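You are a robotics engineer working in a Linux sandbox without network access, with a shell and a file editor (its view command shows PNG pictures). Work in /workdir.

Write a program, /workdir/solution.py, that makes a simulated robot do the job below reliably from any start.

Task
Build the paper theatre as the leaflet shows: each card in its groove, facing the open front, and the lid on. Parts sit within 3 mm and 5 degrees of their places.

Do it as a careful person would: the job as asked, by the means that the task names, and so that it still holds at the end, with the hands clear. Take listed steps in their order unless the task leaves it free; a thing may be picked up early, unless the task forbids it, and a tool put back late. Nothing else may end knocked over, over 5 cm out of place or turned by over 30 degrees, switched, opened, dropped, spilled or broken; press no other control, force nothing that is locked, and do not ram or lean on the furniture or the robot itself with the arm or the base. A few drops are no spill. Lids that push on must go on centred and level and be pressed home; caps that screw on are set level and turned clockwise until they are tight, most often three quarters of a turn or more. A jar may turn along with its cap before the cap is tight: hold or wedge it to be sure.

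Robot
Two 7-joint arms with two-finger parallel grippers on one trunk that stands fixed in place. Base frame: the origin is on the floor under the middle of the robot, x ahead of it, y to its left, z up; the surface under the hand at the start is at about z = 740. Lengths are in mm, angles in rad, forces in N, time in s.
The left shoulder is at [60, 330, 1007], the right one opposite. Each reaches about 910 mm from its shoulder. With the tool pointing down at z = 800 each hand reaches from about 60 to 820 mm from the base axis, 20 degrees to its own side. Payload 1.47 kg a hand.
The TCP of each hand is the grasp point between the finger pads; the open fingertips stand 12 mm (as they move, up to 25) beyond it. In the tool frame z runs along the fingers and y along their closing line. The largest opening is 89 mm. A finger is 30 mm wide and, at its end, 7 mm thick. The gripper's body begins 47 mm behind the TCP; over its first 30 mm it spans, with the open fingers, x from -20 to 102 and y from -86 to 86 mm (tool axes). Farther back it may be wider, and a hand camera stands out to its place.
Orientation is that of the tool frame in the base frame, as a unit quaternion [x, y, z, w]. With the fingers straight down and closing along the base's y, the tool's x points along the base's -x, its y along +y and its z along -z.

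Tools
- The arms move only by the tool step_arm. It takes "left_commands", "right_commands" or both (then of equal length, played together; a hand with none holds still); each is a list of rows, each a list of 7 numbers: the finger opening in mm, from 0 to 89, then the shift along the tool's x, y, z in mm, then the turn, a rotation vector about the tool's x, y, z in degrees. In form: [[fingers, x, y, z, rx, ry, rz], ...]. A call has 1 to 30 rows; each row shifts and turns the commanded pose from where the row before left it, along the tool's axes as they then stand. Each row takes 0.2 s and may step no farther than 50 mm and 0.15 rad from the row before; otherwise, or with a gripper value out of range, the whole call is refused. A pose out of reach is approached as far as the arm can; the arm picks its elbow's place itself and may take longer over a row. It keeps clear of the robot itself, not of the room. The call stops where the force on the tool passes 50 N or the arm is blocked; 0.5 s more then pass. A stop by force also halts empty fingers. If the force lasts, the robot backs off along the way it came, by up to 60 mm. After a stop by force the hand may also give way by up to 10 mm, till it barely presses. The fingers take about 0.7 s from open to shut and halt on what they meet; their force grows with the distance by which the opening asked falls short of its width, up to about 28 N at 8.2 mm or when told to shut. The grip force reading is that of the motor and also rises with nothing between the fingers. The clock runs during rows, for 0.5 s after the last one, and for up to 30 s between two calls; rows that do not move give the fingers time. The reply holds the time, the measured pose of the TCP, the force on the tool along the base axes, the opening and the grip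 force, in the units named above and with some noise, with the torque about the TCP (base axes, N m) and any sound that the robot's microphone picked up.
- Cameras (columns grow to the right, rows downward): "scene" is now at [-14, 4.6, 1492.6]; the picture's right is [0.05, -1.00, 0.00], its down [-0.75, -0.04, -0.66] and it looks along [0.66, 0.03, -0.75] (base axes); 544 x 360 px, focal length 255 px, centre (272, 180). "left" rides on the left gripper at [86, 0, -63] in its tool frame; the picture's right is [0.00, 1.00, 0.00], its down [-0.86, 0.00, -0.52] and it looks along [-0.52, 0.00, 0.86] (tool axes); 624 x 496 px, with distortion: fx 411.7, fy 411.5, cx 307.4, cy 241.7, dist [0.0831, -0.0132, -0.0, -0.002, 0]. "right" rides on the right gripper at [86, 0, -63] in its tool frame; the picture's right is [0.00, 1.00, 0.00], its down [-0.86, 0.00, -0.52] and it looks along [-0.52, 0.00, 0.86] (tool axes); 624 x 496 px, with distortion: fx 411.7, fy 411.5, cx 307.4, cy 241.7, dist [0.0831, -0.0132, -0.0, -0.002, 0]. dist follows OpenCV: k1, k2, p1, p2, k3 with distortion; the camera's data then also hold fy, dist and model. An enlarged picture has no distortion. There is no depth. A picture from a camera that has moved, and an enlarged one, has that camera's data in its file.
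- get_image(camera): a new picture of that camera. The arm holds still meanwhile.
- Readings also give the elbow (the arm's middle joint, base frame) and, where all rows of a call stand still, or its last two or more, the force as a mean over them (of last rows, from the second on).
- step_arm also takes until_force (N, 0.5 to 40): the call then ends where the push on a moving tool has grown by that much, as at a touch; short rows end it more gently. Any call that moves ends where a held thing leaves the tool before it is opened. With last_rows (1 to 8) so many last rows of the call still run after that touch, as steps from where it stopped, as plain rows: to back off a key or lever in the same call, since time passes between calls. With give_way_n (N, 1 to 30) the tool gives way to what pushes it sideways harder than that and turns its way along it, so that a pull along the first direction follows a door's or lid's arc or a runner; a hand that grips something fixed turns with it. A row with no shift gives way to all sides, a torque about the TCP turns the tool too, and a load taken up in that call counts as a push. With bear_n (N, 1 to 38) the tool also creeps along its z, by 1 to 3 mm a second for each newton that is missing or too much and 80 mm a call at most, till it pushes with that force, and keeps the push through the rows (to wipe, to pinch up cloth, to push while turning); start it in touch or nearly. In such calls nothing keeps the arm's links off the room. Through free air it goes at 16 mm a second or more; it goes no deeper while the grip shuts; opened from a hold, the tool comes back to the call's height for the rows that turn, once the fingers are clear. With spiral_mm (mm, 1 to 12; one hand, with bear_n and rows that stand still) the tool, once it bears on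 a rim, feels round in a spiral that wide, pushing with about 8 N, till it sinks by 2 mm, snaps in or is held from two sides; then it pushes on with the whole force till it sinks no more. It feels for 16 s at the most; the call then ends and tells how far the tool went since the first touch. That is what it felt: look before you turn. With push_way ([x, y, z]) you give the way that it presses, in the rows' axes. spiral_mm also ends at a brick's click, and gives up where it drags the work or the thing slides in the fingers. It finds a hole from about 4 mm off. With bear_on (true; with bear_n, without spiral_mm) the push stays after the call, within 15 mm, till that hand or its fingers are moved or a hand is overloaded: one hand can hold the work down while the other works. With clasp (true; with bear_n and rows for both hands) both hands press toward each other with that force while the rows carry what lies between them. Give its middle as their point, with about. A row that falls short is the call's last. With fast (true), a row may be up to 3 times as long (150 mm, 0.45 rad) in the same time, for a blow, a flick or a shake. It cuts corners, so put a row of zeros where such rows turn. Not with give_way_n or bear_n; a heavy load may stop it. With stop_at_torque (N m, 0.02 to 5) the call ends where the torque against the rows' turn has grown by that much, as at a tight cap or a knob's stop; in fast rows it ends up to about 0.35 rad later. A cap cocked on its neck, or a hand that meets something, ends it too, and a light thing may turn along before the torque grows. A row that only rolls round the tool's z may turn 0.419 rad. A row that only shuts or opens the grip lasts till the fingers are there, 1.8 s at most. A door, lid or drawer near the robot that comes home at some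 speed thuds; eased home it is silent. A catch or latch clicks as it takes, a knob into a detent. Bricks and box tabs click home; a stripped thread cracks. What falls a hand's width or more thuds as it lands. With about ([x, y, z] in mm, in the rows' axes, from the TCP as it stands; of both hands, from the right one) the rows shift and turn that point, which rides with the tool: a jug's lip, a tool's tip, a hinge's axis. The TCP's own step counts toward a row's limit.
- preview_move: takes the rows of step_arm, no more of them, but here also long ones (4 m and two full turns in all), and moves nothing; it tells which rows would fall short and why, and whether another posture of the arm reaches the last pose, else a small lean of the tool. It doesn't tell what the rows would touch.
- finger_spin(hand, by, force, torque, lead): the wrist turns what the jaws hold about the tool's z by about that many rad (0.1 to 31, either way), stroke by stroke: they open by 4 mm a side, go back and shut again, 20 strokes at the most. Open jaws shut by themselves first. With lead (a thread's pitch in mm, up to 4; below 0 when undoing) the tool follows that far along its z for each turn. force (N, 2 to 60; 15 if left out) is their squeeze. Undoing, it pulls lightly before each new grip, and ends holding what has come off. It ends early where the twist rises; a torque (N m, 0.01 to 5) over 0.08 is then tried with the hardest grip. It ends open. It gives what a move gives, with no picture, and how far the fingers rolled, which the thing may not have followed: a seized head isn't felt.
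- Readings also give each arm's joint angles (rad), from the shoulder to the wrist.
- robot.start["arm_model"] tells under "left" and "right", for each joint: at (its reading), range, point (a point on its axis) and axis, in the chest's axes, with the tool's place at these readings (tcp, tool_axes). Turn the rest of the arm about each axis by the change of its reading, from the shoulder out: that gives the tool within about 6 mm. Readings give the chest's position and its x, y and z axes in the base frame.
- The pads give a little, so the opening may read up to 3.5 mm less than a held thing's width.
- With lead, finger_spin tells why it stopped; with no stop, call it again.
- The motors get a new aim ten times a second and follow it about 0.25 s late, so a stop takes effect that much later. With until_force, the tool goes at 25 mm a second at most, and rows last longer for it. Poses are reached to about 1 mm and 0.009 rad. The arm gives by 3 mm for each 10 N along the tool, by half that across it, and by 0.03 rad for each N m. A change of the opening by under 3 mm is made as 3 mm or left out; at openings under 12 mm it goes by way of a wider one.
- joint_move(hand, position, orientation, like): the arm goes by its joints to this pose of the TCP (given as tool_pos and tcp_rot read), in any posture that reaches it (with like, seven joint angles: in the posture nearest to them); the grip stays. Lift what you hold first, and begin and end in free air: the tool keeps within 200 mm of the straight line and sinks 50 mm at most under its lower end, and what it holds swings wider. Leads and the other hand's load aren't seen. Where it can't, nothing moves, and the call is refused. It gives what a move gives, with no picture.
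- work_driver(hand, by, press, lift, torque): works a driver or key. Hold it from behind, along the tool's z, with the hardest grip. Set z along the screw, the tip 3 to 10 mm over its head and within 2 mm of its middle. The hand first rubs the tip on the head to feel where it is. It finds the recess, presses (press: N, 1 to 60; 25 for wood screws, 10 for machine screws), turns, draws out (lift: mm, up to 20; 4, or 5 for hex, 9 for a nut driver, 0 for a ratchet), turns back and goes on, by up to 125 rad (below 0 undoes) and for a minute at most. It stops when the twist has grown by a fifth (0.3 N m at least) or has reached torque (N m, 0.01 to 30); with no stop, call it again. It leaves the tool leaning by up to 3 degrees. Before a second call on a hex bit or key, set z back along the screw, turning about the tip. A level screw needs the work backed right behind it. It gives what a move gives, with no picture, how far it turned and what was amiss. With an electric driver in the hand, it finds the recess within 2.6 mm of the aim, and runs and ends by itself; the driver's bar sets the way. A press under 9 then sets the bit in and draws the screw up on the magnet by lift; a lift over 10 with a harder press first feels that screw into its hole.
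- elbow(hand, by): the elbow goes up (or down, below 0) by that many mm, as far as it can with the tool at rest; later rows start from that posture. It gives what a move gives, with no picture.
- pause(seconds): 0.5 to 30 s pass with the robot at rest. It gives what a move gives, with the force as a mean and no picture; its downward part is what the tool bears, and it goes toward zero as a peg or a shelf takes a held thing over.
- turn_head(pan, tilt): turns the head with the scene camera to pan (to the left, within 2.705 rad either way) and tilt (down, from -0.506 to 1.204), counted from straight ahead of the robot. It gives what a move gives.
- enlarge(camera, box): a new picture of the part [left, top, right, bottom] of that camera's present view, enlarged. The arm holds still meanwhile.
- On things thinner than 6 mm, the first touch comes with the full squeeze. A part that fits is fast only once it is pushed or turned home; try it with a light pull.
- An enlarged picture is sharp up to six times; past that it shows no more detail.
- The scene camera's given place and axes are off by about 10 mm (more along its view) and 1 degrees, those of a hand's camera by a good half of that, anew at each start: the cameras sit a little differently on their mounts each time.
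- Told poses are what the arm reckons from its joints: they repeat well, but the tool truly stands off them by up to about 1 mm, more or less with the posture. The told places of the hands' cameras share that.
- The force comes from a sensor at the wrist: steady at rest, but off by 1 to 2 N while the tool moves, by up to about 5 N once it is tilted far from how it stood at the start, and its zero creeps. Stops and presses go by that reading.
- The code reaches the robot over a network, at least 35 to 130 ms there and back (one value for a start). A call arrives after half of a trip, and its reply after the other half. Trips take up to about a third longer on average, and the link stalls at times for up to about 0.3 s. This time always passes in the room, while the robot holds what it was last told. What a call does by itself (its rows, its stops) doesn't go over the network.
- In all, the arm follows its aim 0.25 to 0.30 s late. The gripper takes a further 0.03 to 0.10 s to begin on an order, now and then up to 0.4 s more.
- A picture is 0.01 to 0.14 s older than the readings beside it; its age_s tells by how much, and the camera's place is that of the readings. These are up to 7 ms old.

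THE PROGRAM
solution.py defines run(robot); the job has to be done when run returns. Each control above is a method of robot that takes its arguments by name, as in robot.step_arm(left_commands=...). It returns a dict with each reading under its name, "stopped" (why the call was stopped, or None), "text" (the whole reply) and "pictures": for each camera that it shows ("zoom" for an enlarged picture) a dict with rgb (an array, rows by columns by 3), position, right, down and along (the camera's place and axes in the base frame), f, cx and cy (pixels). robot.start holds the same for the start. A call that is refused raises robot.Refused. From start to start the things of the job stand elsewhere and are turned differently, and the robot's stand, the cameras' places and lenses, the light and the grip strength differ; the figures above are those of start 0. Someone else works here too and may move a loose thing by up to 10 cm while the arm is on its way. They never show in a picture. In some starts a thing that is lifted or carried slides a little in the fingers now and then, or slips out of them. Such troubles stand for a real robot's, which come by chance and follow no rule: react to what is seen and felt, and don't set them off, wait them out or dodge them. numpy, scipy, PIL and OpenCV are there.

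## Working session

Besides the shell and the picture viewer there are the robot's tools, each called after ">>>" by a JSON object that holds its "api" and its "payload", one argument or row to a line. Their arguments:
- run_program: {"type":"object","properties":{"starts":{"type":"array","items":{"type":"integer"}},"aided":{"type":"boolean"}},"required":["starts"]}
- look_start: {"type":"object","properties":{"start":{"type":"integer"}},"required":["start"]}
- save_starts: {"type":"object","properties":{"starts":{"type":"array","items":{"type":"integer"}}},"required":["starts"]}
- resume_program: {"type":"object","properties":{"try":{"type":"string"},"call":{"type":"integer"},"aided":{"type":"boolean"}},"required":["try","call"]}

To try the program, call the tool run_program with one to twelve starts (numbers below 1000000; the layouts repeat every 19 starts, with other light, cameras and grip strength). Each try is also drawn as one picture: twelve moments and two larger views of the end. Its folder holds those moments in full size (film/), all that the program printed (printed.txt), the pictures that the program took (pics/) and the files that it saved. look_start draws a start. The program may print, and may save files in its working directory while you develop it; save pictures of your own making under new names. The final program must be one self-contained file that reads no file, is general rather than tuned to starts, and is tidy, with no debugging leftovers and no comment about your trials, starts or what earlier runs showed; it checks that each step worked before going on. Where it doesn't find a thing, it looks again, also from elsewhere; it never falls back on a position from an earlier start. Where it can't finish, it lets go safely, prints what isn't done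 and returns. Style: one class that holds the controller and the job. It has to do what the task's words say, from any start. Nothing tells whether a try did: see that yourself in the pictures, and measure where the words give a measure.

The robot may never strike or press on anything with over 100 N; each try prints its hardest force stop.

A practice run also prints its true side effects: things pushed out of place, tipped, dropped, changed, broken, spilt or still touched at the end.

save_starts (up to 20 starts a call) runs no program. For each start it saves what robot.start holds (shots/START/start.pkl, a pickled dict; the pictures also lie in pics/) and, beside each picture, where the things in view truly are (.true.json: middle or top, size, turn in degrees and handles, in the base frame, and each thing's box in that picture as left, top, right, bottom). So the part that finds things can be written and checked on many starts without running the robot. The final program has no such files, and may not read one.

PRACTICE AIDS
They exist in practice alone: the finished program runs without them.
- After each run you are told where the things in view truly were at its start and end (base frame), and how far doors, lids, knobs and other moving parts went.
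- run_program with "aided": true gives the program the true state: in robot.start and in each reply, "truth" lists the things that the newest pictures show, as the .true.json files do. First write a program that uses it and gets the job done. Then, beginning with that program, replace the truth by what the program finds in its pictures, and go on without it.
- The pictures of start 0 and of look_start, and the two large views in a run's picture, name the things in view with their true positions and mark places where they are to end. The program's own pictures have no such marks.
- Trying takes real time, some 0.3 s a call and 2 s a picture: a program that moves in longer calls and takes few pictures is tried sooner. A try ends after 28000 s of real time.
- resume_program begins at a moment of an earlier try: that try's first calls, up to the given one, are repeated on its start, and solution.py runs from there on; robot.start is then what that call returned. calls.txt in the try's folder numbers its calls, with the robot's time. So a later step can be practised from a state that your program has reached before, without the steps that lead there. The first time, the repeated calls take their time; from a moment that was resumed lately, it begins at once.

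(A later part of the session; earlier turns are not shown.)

```bash
cd /workdir/dev; ls -la; wc -l p*.py; cat mk.sh; cat debug.py; cat dbg2.py; cat inj.py; cat x14.py; cat x15.py; cat h.py
```

```text
total 4372
drwxr-xr-x 2 agent agent    4096 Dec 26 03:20 .
drwxr-xr-x 8 agent agent    4096 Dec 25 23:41 ..
-rw-r--r-- 1 agent agent   48203 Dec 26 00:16 backup_v1.py
-rw-r--r-- 1 agent agent    3112 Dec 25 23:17 base.py
-rw-r--r-- 1 agent agent    1815 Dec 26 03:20 cases.py
-rw-r--r-- 1 agent agent    2634 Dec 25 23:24 col.py
-rw-r--r-- 1 agent agent     279 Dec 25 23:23 data.py
-rw-r--r-- 1 agent agent     384 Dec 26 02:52 dbg2.py
-rw-r--r-- 1 agent agent    2682 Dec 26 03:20 debug.py
-rw-r--r-- 1 agent agent    4633 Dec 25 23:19 dims.py
-rw-r--r-- 1 agent agent    1155 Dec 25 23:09 e2.py
-rw-r--r-- 1 agent agent    1660 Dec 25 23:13 e3.py
-rw-r--r-- 1 agent agent    2061 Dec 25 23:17 e4.py
-rw-r--r-- 1 agent agent    1808 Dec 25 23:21 e5.py
-rw-r--r-- 1 agent agent    1245 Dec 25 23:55 e6.py
-rw-r--r-- 1 agent agent    1139 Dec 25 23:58 e7.py
-rw-r--r-- 1 agent agent     239 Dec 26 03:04 ed.py
-rw-r--r-- 1 agent agent   11356 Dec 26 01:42 fallen.pkl
-rw-r--r-- 1 agent agent    5412 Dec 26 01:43 h.py
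-rw-r--r-- 1 agent agent    1359 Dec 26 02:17 inj.py
-rw-r--r-- 1 agent agent     444 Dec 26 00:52 last.py
-rw-r--r-- 1 agent agent 2260321 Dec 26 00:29 lay.png
-rw-r--r-- 1 agent agent    1088 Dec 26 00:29 lay.py
-rw-r--r-- 1 agent agent     906 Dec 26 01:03 lay2.py
-rwxr-xr-x 1 agent agent     172 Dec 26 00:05 lg.sh
-rw-r--r-- 1 agent agent    1827 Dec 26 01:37 lib.py
-rw-r--r-- 1 agent agent  802855 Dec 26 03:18 m.png
-rw-r--r-- 1 agent agent  836873 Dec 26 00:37 m2.png
-rwxr-xr-x 1 agent agent     200 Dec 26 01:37 mk.sh
-rw-r--r-- 1 agent agent     842 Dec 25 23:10 mont.py
-rw-r--r-- 1 agent agent    2017 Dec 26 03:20 p1_head.py
-rw-r--r-- 1 agent agent   21329 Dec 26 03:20 p2_models.py
-rw-r--r-- 1 agent agent   19714 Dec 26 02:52 p2_v2.py
-rw-r--r-- 1 agent agent    8141 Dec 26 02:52 p3_ctrl.py
-rw-r--r-- 1 agent agent    9769 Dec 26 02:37 p4_vision.py
-rw-r--r-- 1 agent agent   20240 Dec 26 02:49 p5_job.py
-rw-r--r-- 1 agent agent   17702 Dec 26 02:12 p5_old.py
-rw-r--r-- 1 agent agent   14471 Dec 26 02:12 p6_old.py
-rw-r--r-- 1 agent agent   22790 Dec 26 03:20 p6_recover.py
-rw-r--r-- 1 agent agent   22132 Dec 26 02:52 p6_v2.py
-rw-r--r-- 1 agent agent   22471 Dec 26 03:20 p6_v3.py
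-rw-r--r-- 1 agent agent     949 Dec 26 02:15 p7_main.py
-rw-r--r-- 1 agent agent     731 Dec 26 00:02 plot.py
-rw-r--r-- 1 agent agent     338 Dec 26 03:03 raised.py
-rwxr-xr-x 1 agent agent     330 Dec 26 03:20 rs.sh
-rwxr-xr-x 1 agent agent     314 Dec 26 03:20 sm.sh
-rw-r--r-- 1 agent agent    1177 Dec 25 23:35 t1.py
-rw-r--r-- 1 agent agent     810 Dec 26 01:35 t10.py
-rw-r--r-- 1 agent agent    1183 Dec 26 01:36 t11.py
-rw-r--r-- 1 agent agent     846 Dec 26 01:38 t12.py
-rw-r--r-- 1 agent agent    1208 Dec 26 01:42 t13.py
-rw-r--r-- 1 agent agent     437 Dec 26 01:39 t14.py
-rw-r--r-- 1 agent agent     597 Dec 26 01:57 t15.py
-rw-r--r-- 1 agent agent    1246 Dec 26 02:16 t16.py
-rw-r--r-- 1 agent agent    1020 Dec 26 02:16 t17.py
-rw-r--r-- 1 agent agent     928 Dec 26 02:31 t18.py
-rw-r--r-- 1 agent agent     479 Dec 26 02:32 t19.py
-rw-r--r-- 1 agent agent     769 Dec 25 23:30 t2.py
-rw-r--r-- 1 agent agent     950 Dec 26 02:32 t20.py
-rw-r--r-- 1 agent agent     941 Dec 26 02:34 t21.py
-rw-r--r-- 1 agent agent     773 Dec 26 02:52 t22.py
-rw-r--r-- 1 agent agent    2073 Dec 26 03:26 t23.out
-rw-r--r-- 1 agent agent    1873 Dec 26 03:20 t23.py
-rw-r--r-- 1 agent agent     285 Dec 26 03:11 t24.py
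-rw-r--r-- 1 agent agent     671 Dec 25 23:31 t3.py
-rw-r--r-- 1 agent agent     923 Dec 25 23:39 t4.py
-rw-r--r-- 1 agent agent     792 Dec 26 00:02 t5.py
-rw-r--r-- 1 agent agent     517 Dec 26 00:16 t6.py
-rw-r--r-- 1 agent agent     704 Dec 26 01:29 t7.py
-rw-r--r-- 1 agent agent     244 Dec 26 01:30 t8.py
-rw-r--r-- 1 agent agent     876 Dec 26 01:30 t9.py
-rw-r--r-- 1 agent agent     464 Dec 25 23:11 truth.py
-rw-r--r-- 1 agent agent    2001 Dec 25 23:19 vis0.py
-rw-r--r-- 1 agent agent     702 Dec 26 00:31 x1.py
-rw-r--r-- 1 agent agent    1638 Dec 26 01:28 x10.py
-rw-r--r-- 1 agent agent     250 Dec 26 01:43 x11.py
-rw-r--r-- 1 agent agent    1289 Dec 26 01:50 x12.py
-rw-r--r-- 1 agent agent    2326 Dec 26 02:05 x13.py
-rw-r--r-- 1 agent agent      97 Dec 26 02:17 x14.py
-rw-r--r-- 1 agent agent     966 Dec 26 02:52 x15.py
-rw-r--r-- 1 agent agent    1579 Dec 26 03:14 x16.py
-rw-r--r-- 1 agent agent    1924 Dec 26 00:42 x2.py
-rw-r--r-- 1 agent agent     233 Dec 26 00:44 x3.py
-rw-r--r-- 1 agent agent    1136 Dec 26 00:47 x4.py
-rw-r--r-- 1 agent agent     171 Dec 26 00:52 x5.py
-rw-r--r-- 1 agent agent    1110 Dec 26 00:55 x6.py
-rw-r--r-- 1 agent agent    1071 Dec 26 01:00 x7.py
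-rw-r--r-- 1 agent agent    2057 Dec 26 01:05 x8.py
-rw-r--r-- 1 agent agent     769 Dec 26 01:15 x9.py
    76 p1_head.py
   392 p2_models.py
   363 p2_v2.py
   172 p3_ctrl.py
   162 p4_vision.py
   377 p5_job.py
   333 p5_old.py
   248 p6_old.py
   388 p6_recover.py
   381 p6_v2.py
   377 p6_v3.py
    31 p7_main.py
    10 plot.py
  3310 total
#!/bin/bash
cd /workdir/dev; cat p1_head.py p2_models.py p3_ctrl.py p4_vision.py p5_job.py p6_recover.py p7_main.py "$@" > ../solution.py; python3 -m py_compile ../solution.py && wc -l ../solution.py


import pickle, traceback, time
_log = open('log.txt', 'w'); _views = []
def _fmt(a):
    if isinstance(a, np.ndarray) and a.shape == (4, 4): return '<' + ' '.join(f'{v:.2f}' for v in np.r_[a[:3, 3], turn_of(a)]) + '>'
    if isinstance(a, (float, np.floating)): return f'{a:.2f}'
    if isinstance(a, (list, tuple, np.ndarray)): return '[' + ' '.join(_fmt(v) for v in a) + ']'
    if isinstance(a, dict): return f"view{a['id']}:{a['camera']}" if 'told' in a else '{' + ' '.join(f'{k}:{_fmt(v)}' for k, v in a.items()) + '}'
    return str(a)
def _note(self, *a):
    _log.write(f"{self.state['t']:.1f} #{self.robot.count} " + ' '.join(_fmt(v) for v in a) + '\n'); _log.flush()
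Theatre.note = _note
_view = Theatre.view
def _v(self, camera, picture):
    v = _view(self, camera, picture); v['id'] = len(_views)
    _views.append(dict(hand=camera, pic={**picture, 'rgb': cv2.imencode('.png', picture['rgb'])[1]}, mount=dict(self.mount), place=dict(self.place),
                       st={k: x for k, x in self.state.items() if k not in ('pictures', 'truth', 'arm_model', 'text')}))
    return v
Theatre.view = _v
def _wrap(name, args):
    f = getattr(Theatre, name)
    def g(self, *a, **k):
        try: r = f(self, *a, **k)
        except RuntimeError as e:
            if not getattr(e, 'seen', 0): self.note('RAISED', name, e); e.seen = 1
            raise
        self.note(name, *a[:args], '->', r); return r
    setattr(Theatre, name, g)
for _n, _k in dict(locate=2, grip=2, search_views=0, find_fallen=1, pick_up=0, read_faces=0, hand_over=0, measure_table=0, plan_drag=0, draw_near=0, card_is_seated=1, **globals().get('TRACE', {})).items():
    if hasattr(Theatre, _n): _wrap(_n, _k)
class _Robot:
    def __init__(self, robot): self._r = robot; self.count = 0; self.start = robot.start; self.Refused = robot.Refused
    def __getattr__(self, name):
        f = getattr(self._r, name)
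        def g(**k):
            r = f(**k); self.count += 1
            if r.get('stopped'): _log.write(f"   STOP #{self.count} {name}: {r['stopped'][:75]} F {r.get('left_wrist_force')} {r.get('right_wrist_force')} T {r.get('left_torque')} {r.get('right_torque')} gap {r.get('left_finger_gap')} {r.get('right_finger_gap')}\n")
            for key in r:
                if 'sound' in key and r[key]: _log.write(f"   SOUND #{self.count} {r[key]}\n")
            return r
        return g
_run = run
def run(robot):
    t0 = time.time()
    try: _run(_Robot(robot))
    except Exception:
        _log.write(traceback.format_exc()); print(traceback.format_exc().splitlines()[-1])
    _log.write(f'real {time.time()-t0:.0f}\n'); _log.flush()
    pickle.dump(_views, open('views.pkl', 'wb'))

_n0 = Theatre.note
def _n1(self, *a):
    if a[0] == 'grasp' and a[1]:
        h, x = a[1]; a = ('grasp', h, f'o{x.opening} d{x.depth} b{x.scoop}', x.pose)
    if a[0] == 'raised':
        self.look(a[1]); a = ('raised', [(th['name'], th['centre'], th['tilt']) for th in self.state.get('truth') or [] if 'card' in th['name'] and th['tilt'] > 3])
    _n0(self, *a)
Theatre.note = _n1

def _inject(plan_fn):
    line_up, play = Theatre.line_up, Theatre.play
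    def lu(self, hand, name, held, goal):
        if not hasattr(self, 'todo'):
            self.rng = np.random.default_rng(int(abs(self.robot.start['left_tool_pos'][0]) * 10)); self.todo = plan_fn(self.rng); self.note('PLAN', list(self.todo))
        if name in self.todo: self.todo.remove(name); self.armed = name
        return line_up(self, hand, name, held, goal)
    def pl(self, hand, rows, **o):
        name = getattr(self, 'armed', None)
        if not name: return play(self, hand, rows, **o)
        self.armed = None; n = len(rows) - 2; k = int(self.rng.integers(0, max(1, int(n * SHARE)) + 1))
        rows = [list(r) for r in rows + self.still(hand, 3)]
        for r in rows[k:]: r[0] = 45.0 if name == 'lid' else 14.0
        play(self, hand, rows[:k + 3]); self.rest(1.0); play(self, hand, self.still(hand, 4))
        self.note('INJECT', name, f'{k}/{n}', self.tool(hand)[:3, 3]); return False
    Theatre.line_up, Theatre.play = lu, pl
_ff = Theatre.find_fallen
def _ff2(self, name):
    r = _ff(self, name); th = [t for t in self.state.get('truth') or [] if name in t['name']]
    if th: self.note('  true', th[0]['centre'], th[0]['yaw'], th[0]['tilt'], 'found', r[:3, 3], heading(r[:3, 0]), np.degrees(np.arccos(r[2, 1])))
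    return r
Theatre.find_fallen = _ff2
SHARE = 1.0
_inject(lambda rng: [str(n) for n in rng.choice(ORDER, 2, replace=False)] + ['lid'])

RUNS = {'038_start161': 'sky', '036_start140': 'cottage', '036_start141': 'mountain', '036_start144': 'mountain'}
def pick(robot):
    best = []
    for r in RUNS:
        for i, l in enumerate(pickle.load(open(f'/workdir/runs/{r}/views.pkl', 'rb'))):
            best.append((abs(l['st']['t'] - robot.start['t']) + sum(norm(np.subtract(l['st'][h + '_tool_pos'], robot.start[h + '_tool_pos'])) for h in SIDE), r, i))
    _, r, i = min(best); t = resumed(robot, r, i); name = RUNS[r]
    t.waiting = ORDER[ORDER.index(name):]
    for n in ORDER[:ORDER.index(name)]: t.models["case"]["boxes"].append(carry(t.seat(n), [-CARD, CARD]))
    l = [x for x in open(f'/workdir/runs/{r}/log.txt') if ' find_fallen ' in x and '<' in x][-1]
    t.last_seen = np.array([float(x) for x in l[l.rindex('<') + 1:].split()[:3]]); t.note(r, i, name)
    return t, name
def _run(robot):
    t, name = pick(robot)
    hand = t.recover_card(name); t.note('HAS', t.read_faces(hand, name))

import glob
def resumed(robot, name, index):
    d = sorted(glob.glob(f'/workdir/runs/{name}*'))[-1]
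    l = pickle.load(open(d + '/views.pkl', 'rb'))[index]
    st = dict(robot.start)
    if 'arm_model' not in st: st['arm_model'] = pickle.load(open('/workdir/shots/0/start.pkl', 'rb'))['arm_model']
    robot.start = st
    t = Theatre(robot); t.mount = dict(l['mount']); t.place = dict(l['place'])
    t.opening = {h: (0.0 if st[h + '_finger_gap'] < 4 else round(st[h + '_finger_gap'])) for h in SIDE}
    t.overview = t.look('scene')
    return t
def true(t, name):
    for th in t.state.get('truth', []) or []:
        if name in th['name']: return {k: th[k] for k in ('centre', 'yaw', 'tilt', 'foot_top_z') if k in th}
def touch(t, h, x, y, yaw, op, force=3, tilt=(0, 0, 0), z=740, down=6):
    t.opening[h] = op
    tip = 25 - 0.0021 * (op - 15) ** 2
    def at(d): return turned(pointing_down((x, y, z + tip + d), yaw), tilt, (x, y, z + d))
    t.travel(h, at(12 + 0.3 * norm(tilt)))
    t.move(h, at(-down), step=1.5, until=3)
    if force: t.play(h, t.still(h, 5), bear_n=force)
    t.note('touch', op, t.tool(h), t.state[h + '_wrist_force']); t.track(h, t.tool(h))
def up(t, h, name=None):
    t.track(h, t.tool(h)); t.move(h, shifted(t.tool(h), UP * 60))
    if name: t.zoom(t.tool(h)[:3, 3] - UP * 80, 500); t.note(name, true(t, name))
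def slide(t, h, shift, force, step=10, parts=2):
    for i in range(parts):
        o = {'bear_n': force} if force else {}
        t.play(h, t.rows(h, [shifted(t.aim[h], np.array(shift) / parts)], step), **o)
        t.aim[h] = shifted(t.aim[h], np.array(shift) / parts); t.track(h, t.aim[h])
        t.note('  slid', t.tool(h)[:3, 3], t.state[h + '_wrist_force'])
def scoop(t, h, near, yaw, L, flip, push, gap=40.0, t0=3.0, t1=20.0, over=0.2, floor=740.0, step=4, shots=()):
    """near: middle of the near edge; yaw: frame whose +y is the push direction."""
    t.opening[h] = gap
    tip = 25 - 0.0021 * (gap - 15) ** 2
    E = upright((*near, floor), yaw)
    def at(y, z, tilt): return E @ frame((0, y, z), (tilt, 0, 0)) @ pointing_down((0, gap / 2, tip), 180 * flip)
    t.travel(h, at(-8, 12, t0))
    t.move(h, at(-8, -6, t0), step=1.5, until=3)
    t.play(h, t.still(h, 5), bear_n=1.5); t.track(h, t.tool(h))
    P = lambda: carry(inv(E) @ t.tool(h), (0, gap / 2 * (1 if flip else -1), tip))
    t.note('down', P(), t.state[h + '_wrist_force'])
    z0 = P()[2]
    t.play(h, t.rows(h, [at(push, P()[2], t0)], 3), bear_n=1.5); t.track(h, t.tool(h))
    t.note(' push', P(), t.state[h + '_wrist_force']); z0 = P()[2]
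    y0 = P()[1]
    way = []
    for a in np.radians(np.arange(2, 41, 2)):
        way.append(at(y0 + L * (1 - np.cos(a)) + over * L * np.sin(a), z0 + L * np.sin(a), t0 + (t1 - t0) * min(a / 0.5, 1)))
    t.move(h, *way, step=step); t.note('arc', P(), t.state[h + '_wrist_force'])
    t.zoom(carry(E, (0, y0 + 45, 40)), 300); t.look(h)
    a = np.radians(90 - t1); y1 = y0 + L + over * L * 0.4
    t.move(h, at(y1 - (L - 20) * np.cos(a) - 10, z0 + (L - 20) * np.sin(a), t1), step=4); t.note('up', P(), t.state[h + '_wrist_force'])
    t.zoom(carry(E, (0, y0 + 45, 40)), 300); t.look(h)
    t.grip(h, 0.0); t.note('shut', t.state[h + '_wrist_force'])
    t.move(h, shifted(t.tool(h), UP * 40), step=10)
    t.zoom(carry(E, (0, y0 + 45, 40)), 300); t.look(h)
def push(t, h, card, edge, length, radius=None, op=60.0, force=6, step=8, floor=740.0, pitch=2.0):
    """card: flat frame (x width, y toward top); edge: 0..3 quarter turns of the push direction from +x."""
    half = (60, 45)[edge % 2]; t.opening[h] = op; tip = 25 - 0.0021 * (op - 15) ** 2
    F = card @ frame(turn=(0, 0, 90 * edge))
    def moved(s): return F @ (frame((s, 0, 0)) if radius is None or s < 0 else frame((0, radius, 0), (0, 0, np.degrees(s / radius))) @ frame((0, -radius, 0)))
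    holds = [frame((-half, 0, 0), (0, pitch, 0)) @ pointing_down((-15, 0, tip), f) for f in (0, 180)]
    hold = min(holds, key=lambda q: max(abs(t.split(h, moved(s) @ q)[1]) for s in (0, length)))
    start = moved(-7) @ hold
    t.travel(h, shifted(start, UP * 12)); t.move(h, shifted(start, UP * -6), step=1.5, until=3)
    t.play(h, t.still(h, 4), bear_n=force); t.track(h, t.tool(h)); dz = t.aim[h][2, 3] - start[2, 3]
    t.note('down', dz, t.state[h + '_wrist_force'])
    t.play(h, t.rows(h, [shifted(moved(s) @ hold, UP * dz) for s in np.linspace(0, length, int(length / step) + 1)], step + 4) + t.still(h), bear_n=force)
    t.note('pushed', t.state[h + '_wrist_force'], inv(moved(length) @ hold) @ t.tool(h)); t.track(h, t.tool(h))
    t.move(h, t.aim[h] @ frame((0, 0, -3)), shifted(t.aim[h], UP * 120))
    t.look(h)
    return moved(length) @ frame(turn=(0, 0, -90 * edge))
def stock(t, start, name):
    import json
    tr = {}
    for c in ('scene', 'left', 'right'):
        for th in json.load(open(f'/workdir/shots/{start % 19}/pics/000_{c}.true.json'))['things']: tr[th['name'].replace(' card', '').replace('theatre ', '')] = th
    for b, names in STANDS.items():
        n = [n for n in names if n in tr][0]; t.place.setdefault(b, upright((*tr[n]['centre'][:2], TABLE), tr[n]['yaw']) @ frame((-names[n][0], -names[n][1], 0)))
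    t.place.setdefault('lid', upright((*tr['lid']['centre'][:2], 758), tr['lid']['yaw']))
    t.waiting = ORDER[ORDER.index(name):]
    for n in ORDER[:ORDER.index(name)]: t.models["case"]["boxes"].append(carry(t.seat(n), [-CARD, CARD]))
```

```bash
cd /workdir/dev; cat p1_head.py p2_models.py
```

```text
"""Builds the paper theatre: seven cards into their grooves, back to front, then the lid."""
from collections import namedtuple
from contextlib import suppress
from functools import cache
from heapq import heappop, heappush
from itertools import product

import cv2
import numpy as np
from scipy.spatial import ConvexHull
from scipy.spatial.transform import Rotation
from scipy.stats import siegelslopes

SIDE = {"left": 1, "right": -1}
OTHER = {"left": "right", "right": "left"}
UP = np.array([0.0, 0.0, 1.0])
TABLE = 740.0
OPEN = 89.0
Hold = namedtuple("Hold", "cost opening depth scoop pose")


def frame(position=(0, 0, 0), turn=(0, 0, 0)):
    """A pose as a 4 x 4 matrix, from a position and a rotation vector in degrees."""
    pose = np.eye(4)
    pose[:3, :3] = Rotation.from_rotvec(np.radians(turn)).as_matrix()
    pose[:3, 3] = position
    return pose


def upright(position, yaw):
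    return frame(position, (0, 0, yaw))


def pointing_down(position, yaw):
    return upright(position, yaw) @ frame(turn=(0, 180, 0))


def turn_of(pose):
    return np.degrees(Rotation.from_matrix(pose[:3, :3]).as_rotvec())


def yaw_of(pose):
    return np.degrees(np.arctan2(-pose[0, 1], pose[1, 1]))


def wrap(angle):
    return (angle + 180.0) % 360.0 - 180.0


def levelled(pose, height=TABLE):
    return upright((*pose[:2, 3], height), yaw_of(pose))


def apart(first, second):
    """Distance in mm and angle in degrees between two poses."""
    gap = np.linalg.inv(first) @ second
    return np.array([np.linalg.norm(gap[:3, 3]), np.linalg.norm(turn_of(gap))])


def carry(pose, points):
    return np.asarray(points, float) @ pose[:3, :3].T + pose[:3, 3]


def shifted(pose, shift):
    return frame(shift) @ pose


def turned(pose, turn, about=None):
    """The pose turned by a rotation vector in base axes, about a point or its own origin."""
    about = pose[:3, 3] if about is None else np.asarray(about)
    return frame(about, turn) @ frame(-about) @ pose


inv = np.linalg.inv
norm = np.linalg.norm

# The kit, in mm. Every part's x runs along its width, y to its back and z up.
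# The case's origin is under its middle, a card's in its middle, the lid's on its top face.
ORDER = ["sky", "mountain", "pine", "cottage", "orchard", "fence", "arch"]
CASE_X, CASE_Y, CASE_Z = 68.6, 55.95, 102.7
WALL_X, WALL_Y, RIB_X, FLOOR = 60.85, 50.1, 56.15, 12.0
GROOVES = [42.0 - 15.0 * i for i in range(7)]
CARD = np.array([60.0, 0.75, 45.0])
LID_X, LID_Y, LID_PLATE, LID_HEIGHT, KNOB = 72.5, 59.7, 4.0, 12.0, 22.0
LID_PLAY = 0.8
LID_HOME = frame(UP * (CASE_Z + LID_PLATE))
PAPER_X, PAPER_Y = 66.5, 53.7
ROSES = [(-50, 31), (10, 42), (-21, -15), (-46, -27), (-6, -33), (23, -23), (22, -38),
         (44, -34), (51, -15)]
BOARD_X, BOARD_Y, BOARD, STAND = 140.0, 150.0, 6.0, 12.0
STANDS = {"big set": {"mountain": (70, -42), "pine": (-70, 39), "orchard": (-70, -116), "arch": (70, 116)},
          "small set": {"sky": (70, 114), "cottage": (75, 19), "fence": (-65, 64)}}
FINGERTIP, PINCH, DEEP = 25.0, 20.0, 10.0
TRAVEL = TABLE + 235.0

# The floor plan on which grasps and pushes are tried, and the robot's own body in it.
PLAN_LOW, PLAN_SIZE, CELL = np.array([-200.0, -800.0]), (650, 950), 2.0
BODY = [((-300, -485, 0), (185, 485, TABLE + 25)), ((-300, -480, 0), (10, 480, 1500)),
        ((0, 230, 0), (160, 430, 1100)), ((0, -430, 0), (160, -230, 1100))]

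# What tells a card's top and front: a colour, places (x, z) that have it, places that lack it.
MARKS = {"sky": ("fence", [(26, 20), (29, 15), (-38, 22), (-24, 14), (45, 26)], [(-26, -20), (38, -22)]),
         "mountain": ("mountain", [(-22, 1), (-18, 4), (-14, 7)], [(22, 4), (17, 6), (-30, 22), (25, 22)]),
         "pine": ("pine", [(-13, -14), (-13, -8), (45, -14), (45, -5)], [(13, -14), (-45, -12), (13, 26)]),
         "cottage": ("cottage", [(10, 1), (20, -7), (23, -11)], [(-10, 1), (-20, -6), (-23, -14), (0, 28)]),
         "orchard": ("orchard", [(-42, 3), (-34, 23), (-48, 17)], [(42, 3), (34, 20), (46, 17)]),
         "fence": ("fence", [(-20, -28), (-14, -28)], [(20, -28), (14, -28), (20, 28), (-14, 28)]),
         "arch": ("rose", [(-46, 31), (46, 31), (-36, 36), (36, 36)], [(-46, -31), (46, -31)])}

# Colours as (log red/green, log blue/green).
COLOURS = {"sky": (-0.31, 0.55), "mountain": (0.32, 0.55), "pine": (-0.85, -0.01),
           "cottage": (1.2, 0.23), "orchard": (-0.51, -0.45), "fence": (0.2, -1.07),
           "rose": (1.05, 0.2), "wood": (0.15, -0.27)}

# How far a pose may be off, in its own axes: three shifts in mm and three turns in degrees.
FIXED = np.full(6, 1e-3)
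STANDING = np.array([15, 15, 0.4, 0.2, 0.2, 8])
ROUGH = np.array([15, 15, 8, 1.5, 1.5, 8])
LEANING = np.array([15, 15, 1, 2.5, 0.5, 8])
PINCHED = np.array([5, 1, 5, 1, 4, 1])
SLOTTED = np.array([0.05, 0.2, 5, 0.1, 1, 0.1])
FALLEN = np.array([6, 6, 6, 6, 6, 6])
BY_KNOB = np.array([4, 4, 5, 4, 4, 5])
UNKNOWN_MOUNT = np.array([8, 8, 10, 0.8, 0.8, 0.8])
KNOWN_MOUNT = np.array([3, 3, 3, 0.3, 0.3, 0.3])


def line(start, end, count):
    return np.linspace(start, end, 2 * count + 1)[1::2]


def edge_model(edges, **rest):
    """Samples edges given as (start, end, samples, way to the side with more of the tone)."""
    points = np.vstack([line(a, b, count) for a, b, count, _ in edges])
    counts = [edge[2] for edge in edges]
    along = np.repeat([np.subtract(b, a) / norm(np.subtract(b, a)) for a, b, _, _ in edges], counts, 0)
    toward = np.repeat([np.zeros(3) if edge[3] is None else edge[3] for edge in edges], counts, 0)
    return {"points": points, "along": along, "toward": toward, "channels": np.eye(3), **rest}


def case_model():
    x, y, z = CASE_X, CASE_Y, CASE_Z
    edges = [((-x, y, z), (x, y, z), 14, None), ((-WALL_X, WALL_Y, z), (WALL_X, WALL_Y, z), 14, None),
             ((-x, y, 0), (x, y, 0), 10, None), ((-x, -y, 0), (x, -y, 0), 10, None),
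             ((-RIB_X, -y, FLOOR), (RIB_X, -y, FLOOR), 8, None),
             ((-RIB_X, WALL_Y, FLOOR), (RIB_X, WALL_Y, FLOOR), 6, None)]
    boxes = [((-x, WALL_Y, 0), (x, y, z)), ((-x, -y, 0), (x, y, FLOOR))]
    fine, rib_top, taper = [], z - 0.8, z - 6.0
    for s in (-1, 1):
        edges += [((s * x, -y, z), (s * x, y, z), 14, None), ((s * x, -y, 0), (s * x, y, 0), 10, None),
                  ((s * WALL_X, -y, z), (s * WALL_X, WALL_Y, z), 14, None),
                  ((s * x, -y, 0), (s * x, -y, z), 10, None), ((s * x, y, 0), (s * x, y, z), 10, None),
                  ((s * RIB_X, -y, FLOOR), (s * RIB_X, -y, taper), 8, None),
                  ((s * x, -y, z), (s * WALL_X, -y, z), 2, None)]
        boxes += [np.sort([(s * WALL_X, -y, 0), (s * x, y, z)], 0),
                  np.sort([(s * RIB_X, -y, 0), (s * x, y, taper)], 0)]
        for groove in GROOVES:
            for e in (-1, 1):
                slot, mouth = groove + 1.23 * e, groove + 3.26 * e
                edges.append(((s * RIB_X, slot, FLOOR), (s * RIB_X, slot, taper), 3, (0, e, 0)))
                fine.append(((s * RIB_X, mouth, rib_top), (s * WALL_X, mouth, rib_top), 1, (0, e, 0)))
            if groove != GROOVES[-1]:
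                fine.append(((s * RIB_X, groove - 4, rib_top), (s * RIB_X, groove - 11, rib_top), 1, None))
    model = edge_model(edges + fine, boxes=boxes, tone="light", full=0.35)
    model["bold"] = np.abs(model["toward"]).sum(1) == 0
    return model


def slab_model(half, middle, counts, outward, **rest):
    """A box that shows by its outline; outward is 1 where the tone lies outside it, else -1."""
    edges, faces = [], []
    for axis, count in enumerate(counts):
        along, first, second = np.roll(np.eye(3), -axis, 0)
        for a, b in ((-1, -1), (-1, 1), (1, -1), (1, 1)):
            out = a * first + b * second
            edges.append((middle + (out - along) * half, middle + (out + along) * half, count, out * outward))
            faces += [(a * first, b * second)] * count
    return edge_model(edges, faces=np.array(faces), **rest)


def rectangle(x, y, count):
    corners = [(-x, -y, 0), (x, -y, 0), (x, y, 0), (-x, y, 0)]
    return np.vstack([line(corners[i - 1], corners[i], count) for i in range(4)])


def board_model(stands):
    half = np.array([BOARD_X, BOARD_Y, BOARD / 2])
    middles = [np.array([x, y, BOARD + STAND / 2]) for x, y in stands.values()]
    boxes = [(UP * half - half, UP * half + half)] + [(m - (31, 9, STAND / 2), m + (31, 9, STAND / 2)) for m in middles]
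    probes = [("wood", rectangle(BOARD_X + 12, BOARD_Y + 12, 10), 1.0),
              ("wood", rectangle(BOARD_X - 12, BOARD_Y - 12, 10), -1.0)]
    return slab_model(half, UP * half, (24, 24, 1), 1, boxes=boxes, tone="wood", probes=probes, full=0.7)


def card_model(name, in_stand):
    bars = [line((-58, 0, 39), (58, 0, 39), 10)]
    around = [line((-58, 0, 53), (58, 0, 53), 10)]
    for s in (-1, 1):
        bars += [line((s * 56, 0, -44), (s * 56, 0, 36), 8), line((s * 36, 0, -41), (s * 58, 0, -41), 2)]
        around += [line((s * 67, 0, -40), (s * 67, 0, 45), 8), line((s * 36, 0, -53), (s * 58, 0, -53), 2)]
    window = np.vstack([line((-42, 0, z), (42, 0, z), 6) for z in (-15, 0, 15)])
    probes = [(name, np.vstack(bars), 1.0), (name, np.vstack(around), -0.7)]
    if name == "sky":
        probes = [(name, np.vstack(bars + [window]), 1.0), (name, np.vstack(around), -1.0)]
    if name == "arch":
        probes = [(name, np.vstack(bars), 1.3), (name, np.vstack(around), -0.65), (name, window, -0.65),
                  ("rose", np.array([(-46, 0, 32), (46, 0, 32)]), 0.4)]
    boxes = [(-CARD, CARD)]
    if in_stand:
        boxes.append(((-31, -9, -46), (31, 9, -33)))
        probes += [("wood", line((-28, -7, -35), (28, -7, -35), 6), 0.5),
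                   ("wood", line((-28, -26, -45), (28, -26, -45), 6), -0.5)]
    return slab_model(CARD, 0, (14, 1, 12), -1, boxes=boxes, tone=name, probes=probes,
                      full=0.9 if in_stand else 0.55)


def lid_model():
    edges = []
    for s in (-1, 1):
        edges += [((s * PAPER_X, -PAPER_Y, 0), (s * PAPER_X, PAPER_Y, 0), 24, (s, 0, 0)),
                  ((-PAPER_X, s * PAPER_Y, 0), (PAPER_X, s * PAPER_Y, 0), 28, (0, s, 0))]
    roses = np.c_[ROSES, np.zeros(len(ROSES))]
    bare = np.array([(-25, 35, 0), (-25, 15, 0), (30, 20, 0), (50, 35, 0), (50, 12, 0), (-52, 2, 0)])
    rim = np.vstack([line(a, b, 5) for a, b, _, _ in edges])
    probes = [("rose", roses, 1.0), ("rose", bare, -1.0),
              ("wood", rim * 1.05, 0.3), ("wood", rim * 0.93, -0.3)]
    boxes = [((-LID_X, -LID_Y, -LID_HEIGHT), (LID_X, LID_Y, 0)), ((-12, -12, 0), (12, 12, KNOB + 1))]
    return edge_model(edges, boxes=boxes, tone="warm", probes=probes, full=1.05,
                      channels=np.array([[1.0], [0.0], [-1.0]]))


def fingertip(opening):
    """How far the fingertips stand beyond the tool's point."""
    return FINGERTIP - 0.0021 * (opening - 15.0) ** 2


def gripper_boxes(opening):
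    half, tip = opening / 2, fingertip(opening)
    boxes = [((-40, -45, -200), (40, 45, -47))]
    for s in (-1, 1):
        boxes += [np.sort([(-17, s * half, -50), (17, s * (half + 9), tip + 1)], 0),
                  np.sort([(-17, s * half, -50), (17, s * (half + 18), tip - 14)], 0),
                  np.sort([(-19, s * half, -60), (19, s * (half + 30), tip - 40)], 0)]
    return boxes


def project(view, points):
    """Pixels of points given in the camera's frame."""
    depth = np.maximum(points[..., 2], 1.0)
    x, y = points[..., 0] / depth, points[..., 1] / depth
    k1, k2, p1, p2, k3 = view["dist"]
    r = np.minimum(x * x + y * y, 2.0)
    gain = 1 + r * (k1 + r * (k2 + r * k3))
    bent = [x * gain + 2 * p1 * x * y + p2 * (r + 2 * x * x), y * gain + p1 * (r + 2 * y * y) + 2 * p2 * x * y]
    return np.stack(bent, -1) * view["focal"] + view["centre"]


def sample(image, pixels):
    grid = pixels.reshape(len(pixels), -1, 2).astype(np.float32)
    values = cv2.remap(image, grid, None, cv2.INTER_LINEAR)
    return values.reshape(pixels.shape[:-1] + image.shape[2:])


def hidden(points, eye, boxes):
    """Which points the boxes hide from the eye."""
    rays = (eye - points)[:, None] + 1e-9
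    boxes = np.asarray(boxes, float)
    low = (boxes[:, 0] + 0.25 - points[:, None]) / rays
    high = (boxes[:, 1] - 0.25 - points[:, None]) / rays
    enter, leave = np.minimum(low, high).max(2), np.maximum(low, high).min(2)
    return ((enter < leave) & (leave > 0) & (enter < 1)).any(1)


def white_balance(view):
    """Gains that give the table's wood its usual colour; None where too little of it shows."""
    table = np.mgrid[300:800:10, -450:650:10, TABLE:TABLE + 1].reshape(3, -1).T
    logs = np.log(sample(view["image"], project(view, carry(inv(view["told"]), table))) + 8)
    casts = logs - logs[:, [1]] - (0.14, 0, -0.23)
    wooden = (np.abs(casts) < 0.14).all(1) & (logs[:, 1] > 4.5)
    return np.exp(-np.median(casts[wooden], 0)) if wooden.sum() > 300 else None


def tone(view, name):
    """A picture of how much each pixel has of a colour or quality."""
    if name not in view["tones"]:
        image = view["image"]
        logs = np.log(image + 8)
        red, blue = logs[..., 0] - logs[..., 1], logs[..., 2] - logs[..., 1]
        if name == "light":
            result = logs[..., 1]
        elif name == "warm":
            result = (image[..., 0] - image[..., 2]) / 100
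        elif name == "arch":
            bright = np.clip((logs[..., 1] - np.median(logs[..., 1]) + 0.6) / 0.9, 0, 1)
            result = bright * np.clip(2.4 - np.hypot(red, blue) / 0.11, 0, 1)
        elif name == "white":
            wooden = (tone(view, "wood") > 0.5) & (image[..., 1] > 70)
            off = [value - (np.median(value[wooden]) if wooden.any() else usual)
                   for value, usual in ((red, 0.14), (blue, -0.23), (logs[..., 1], 5.0))]
            result = np.clip(2.5 - np.hypot((off[0] + 0.125) / 0.022, (off[1] - 0.2) / 0.04), 0, 1) * (off[2] > -0.6)
            result[image.min(2) > 230] = 1
        else:
            size = norm(COLOURS[name])
            a, b = np.array(COLOURS[name]) / size
            depth, off = (red * a + blue * b) / size, red * b - blue * a
            result = np.clip(depth / 0.3 - 1.2, 0, 1) * np.exp(-(off / 0.24) ** 4)
        view["tones"][name] = result.astype(np.float32)
    return view["tones"][name]


def edge_field(view, blur):
    """Strength and doubled direction of the edges between wooden surfaces and their ground."""
    light = tone(view, "light")
    dx, dy = (cv2.Sobel(light, cv2.CV_32F, *order) / 8 for order in ((1, 0), (0, 1)))
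    power = cv2.GaussianBlur(dx * dx + dy * dy, (0, 0), 1.0) + 0.015 ** 2
    field = np.dstack([dx * dx - dy * dy, 2 * dx * dy]) / power[..., None]
    wooden = cv2.dilate(cv2.GaussianBlur(tone(view, "wood"), (0, 0), 1.5), np.ones((5, 5)))
    return cv2.GaussianBlur(field * wooden[..., None], (0, 0), blur) * blur ** 0.5


def find_edges(view, model, pixels, normals, polarity, reach):
    """Offset along each normal to the likeliest edge within reach, and that edge's weight."""
    steps = np.arange(-reach - 2, reach + 2.01, 0.5)
    tangents = normals[:, ::-1] * (1, -1)
    grid = (pixels[:, None, None] + steps[:, None, None] * normals[:, None, None]
            + np.linspace(-2.5, 2.5, 5)[:, None] * tangents[:, None, None])
    profile = sample(view["image"], grid).mean(2) @ model["channels"]
    slope = norm(profile[:, 2:] - profile[:, :-2], axis=2)[:, 1:-1]
    shade = sample(tone(view, model["tone"]), grid).mean(2)
    agrees = ((shade[:, 4:] - shade[:, :-4]) * polarity[:, None] > 0.02) | (polarity == 0)[:, None]
    steps, middle = steps[3:-3], slope[:, 1:-1]
    peak = (middle >= slope[:, :-2]) & (middle > slope[:, 2:]) & agrees[:, 1:-1] & (middle > 2)
    score = peak * np.minimum(middle, 10 + 0.15 * middle) * np.exp(-1.5 * (steps / reach) ** 2)
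    rows, best = np.arange(len(pixels)), score.argmax(1)
    before, top, after = (slope[rows, best + i] for i in range(3))
    offset = steps[best] + 0.25 * (before - after) / np.minimum(before - 2 * top + after, -1e-6)
    found = score.max(1) > 0
    return np.where(found, offset, 0.0), found * np.minimum(top / 8, 1)


def colour_distance(view, name):
    """Each pixel's distance from a card's colour, in radians; below zero inside that colour."""
    mask = (tone(view, "white" if name == "arch" else name) > 0.45).astype(np.uint8)
    mask = cv2.morphologyEx(mask, cv2.MORPH_OPEN, np.ones((3, 3)))
    outside, inside = (cv2.distanceTransform(part, cv2.DIST_L2, 5) for part in (1 - mask, mask))
    return np.clip(outside - inside, -200, 200) / view["focal"][0]


def fit_outline(field, low, step, seeds):
    """Card poses whose outlines lie where a distance on a grid is zero, the best first."""
    random = np.random.default_rng(0)
    outline = np.vstack([card_ring(0, 9), card_ring(-7, 4)])

    def cost(places, turns):
        cells = (places[..., None, :] + outline @ turns.swapaxes(-1, -2) - low) / step
        cells = np.clip(cells + 0.5, 0, np.array(field.shape) - 1).astype(int)
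        gaps = field[cells[..., 0], cells[..., 1], cells[..., 2]]
        return np.abs(gaps[..., :36]).mean(-1) + np.clip(4 - gaps[..., 36:], 0, 8).mean(-1)

    turns = Rotation.random(4000, random_state=1).as_matrix()
    places = seeds[random.integers(len(seeds), size=4000)] - turns[:, :, 0] * random.uniform(-60, 60, (4000, 1))
    places -= turns[:, :, 2] * CARD[2]
    for reach, count in zip(np.geomspace(16, 1, 36), np.geomspace(600, 30, 36).astype(int)):
        chosen = np.argsort(cost(places, turns))[:count]
        noise = random.normal(size=(count, 24, 6)) * random.uniform(0, reach, (count, 24, 1))
        noise[:, 0] = 0
        swings = Rotation.from_rotvec(noise[..., 3:].reshape(-1, 3) / 50).as_matrix().reshape(count, 24, 3, 3)
        places, turns = places[chosen, None] + noise[..., :3], swings @ turns[chosen, None]
        best = np.arange(count), cost(places, turns).argmin(1)
        places, turns = places[best], turns[best]
    poses = np.tile(np.eye(4), (len(places), 1, 1))
    poses[:, :3, :3], poses[:, :3, 3] = turns, places
    return poses[np.argsort(cost(places, turns))]


@cache
def hand_outline(opening):
    """Points on the hand's surface, with the layer of the relief that each is tried against."""
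    half, tip = opening / 2, fingertip(opening)
    knuckle = 51 + 0.55 * opening - 0.0017 * opening ** 2
    finger = [(half, tip), (half + 3.3, tip), (half + 6.5, tip), (half + 13.5, tip - 8.5),
              (half, tip - 20), (half + 13.5, tip - 25), (half + 17, tip - 44)]
    fine = [(x, s * y, z) for x in np.linspace(-15, 15, 6) for s in (-1, 1) for y, z in finger]
    fine += [(x, y, tip) for x in (-15, 0, 15) for y in np.linspace(-half, half, 7)[1:-1]]
    coarse = [(0, s * y, z) for s in (-1, 1)
              for y, z in np.linspace((half + 20, tip - 50), (knuckle - 5, tip - 64 - opening / 8), 3)]
    coarse += [(0, s * (knuckle - 8), -68) for s in (-1, 1)]
    coarse += [(x, y, z) for y in np.linspace(-44, 44, 6) for z, xs in ((-50, (-16, 2, 20)), (-95, (-28, 28))) for x in xs]
    coarse += [(x, y, z) for y in (-9, 9) for x, z in ((-50, -84), (46, -105), (64, -85), (82, -66), (100, -76))]
    coarse += [(45 * x, 45 * y, z) for x, y in ((1, 0), (0, 1), (-1, 0), (0, -1)) for z in (-130, -180, -230, -280)]
    return np.array(fine + coarse, np.float32), np.repeat([0, 1], [len(fine), len(coarse)])


def relief_of(solids):
    """Heights over the floor plan, as a fine and a coarse layer, of solids given as (pose, boxes)."""
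    heights = np.zeros(PLAN_SIZE, np.float32)
    blocks = [carry(pose, list(product(*np.transpose(box)))) for pose, boxes in solids for box in boxes]
    for corners in sorted(blocks, key=lambda corners: corners[:, 2].max()):
        cells = np.round((corners[:, 1::-1] - PLAN_LOW[::-1]) * 16 / CELL).astype(np.int32)
        cv2.fillConvexPoly(heights, cv2.convexHull(cells), float(corners[:, 2].max()), shift=4)
    return np.array([cv2.dilate(heights, cv2.getStructuringElement(cv2.MORPH_ELLIPSE, (size, size))) + lift
                     for size, lift in ((3, 0), (13, 8))])


def height_at(relief, points, layers=0):
    cells = np.clip((points[..., :2] - PLAN_LOW) / CELL + 0.5, 0, np.array(PLAN_SIZE) - 1).astype(int)
    return relief[layers, cells[..., 0], cells[..., 1]]


def headroom(relief, poses, points, layers=0):
    """How far the lowest of some points, carried by each of the poses, stays over the relief."""
    points = points @ poses[..., :3, :3].swapaxes(-1, -2) + poses[..., None, :3, 3]
    return (points[..., 2] - height_at(relief, points, layers)).min(-1)


def card_ring(inset, count):
    """Points round a card, that far inside its outline."""
    return rectangle(CARD[0] - inset, CARD[2] - inset, count)[:, [0, 2, 1]]


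def heading(way):
    return np.degrees(np.arctan2(way[1], way[0]))


def settled(relief, place, yaw):
    """The pose in which a card comes to rest when it is laid flat over a place."""
    points = carry(upright(place, yaw), np.mgrid[-60:61:10, -45:46:10, :1].reshape(3, -1).T)
    points[:, 2] = height_at(relief, points)
    planes = ConvexHull([*points, (*place[:2], -100)]).equations
    planes = planes[planes[:, 2] > 0.01]
    heights = -(planes[:, :2] @ place[:2] + planes[:, 3]) / planes[:, 2]
    flat = upright((*place[:2], heights.min() + CARD[1]), yaw) @ frame(turn=(90, 0, 0))
    return turned(flat, np.degrees(np.cross(UP, planes[heights.argmin(), :3])))


def card_edge(edge):
    """The middle of a card's top (0) or further edges, with x along the edge and z outward."""
    return frame(turn=(0, 90 * edge, 0)) @ frame((0, 0, CARD[0 if edge % 2 else 2]))


def edge_hold(edge, flip, offset=0.0, skew=0.0, bend=0.0, depth=PINCH, aside=0.0):
    """The tool on a card's edge: skewed within the card's plane, bent out of it, tips at a depth."""
    return (card_edge(edge) @ frame((offset, 0, 0), (0, skew, 0)) @ frame(turn=(-bend, 0, 0))
            @ pointing_down((0, aside, FINGERTIP - depth), flip))


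def card_holds():
    """The ways to take a fallen card. A pinch takes an edge between the pads.

    A scoop puts one pad under a raised edge or corner, at an angle to the card.
    """
    holds = []
    for edge, flip in product(range(4), (0, 180)):
        half = CARD[2 if edge % 2 else 0]
        for offset, skew, (opening, bend), depth in product(
                np.linspace(10 - half, half - 10, 9), (-40, -20, 0, 20, 40),
                ((14, 0), (28, 0), (28, -12), (28, 12)), (PINCH, 8)):
            cost = abs(offset) / 4 + abs(skew) / 2 + 2 * abs(bend) + (28 - opening) / 2 + 3 * (PINCH - depth)
            holds.append(Hold(cost, opening, depth, 0, edge_hold(edge, flip, offset, skew, bend, depth)))
        spots = [(offset, 0) for offset in np.linspace(-half, half, 11)]
        spots += [(end * half, end * skew) for end in (-1, 1) for skew in (22, 45)]
        for (offset, skew), bend, depth in product(spots, range(13, 49, 5), (14, 10, 7, 5, 3)):
            if depth >= DEEP or abs(offset) < half - 15:
                cost = 40 + abs(offset) * 3 / depth + abs(skew) / 2 + bend + 200 / depth
                opening = 24 if depth * np.tan(np.radians(bend)) > 11 else 18
                pose = edge_hold(edge, flip, offset, skew, bend, depth, opening / 2 - 0.5)
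                holds.append(Hold(cost, opening, depth, CARD[0 if edge % 2 else 2] * 2, pose))
    return holds
```

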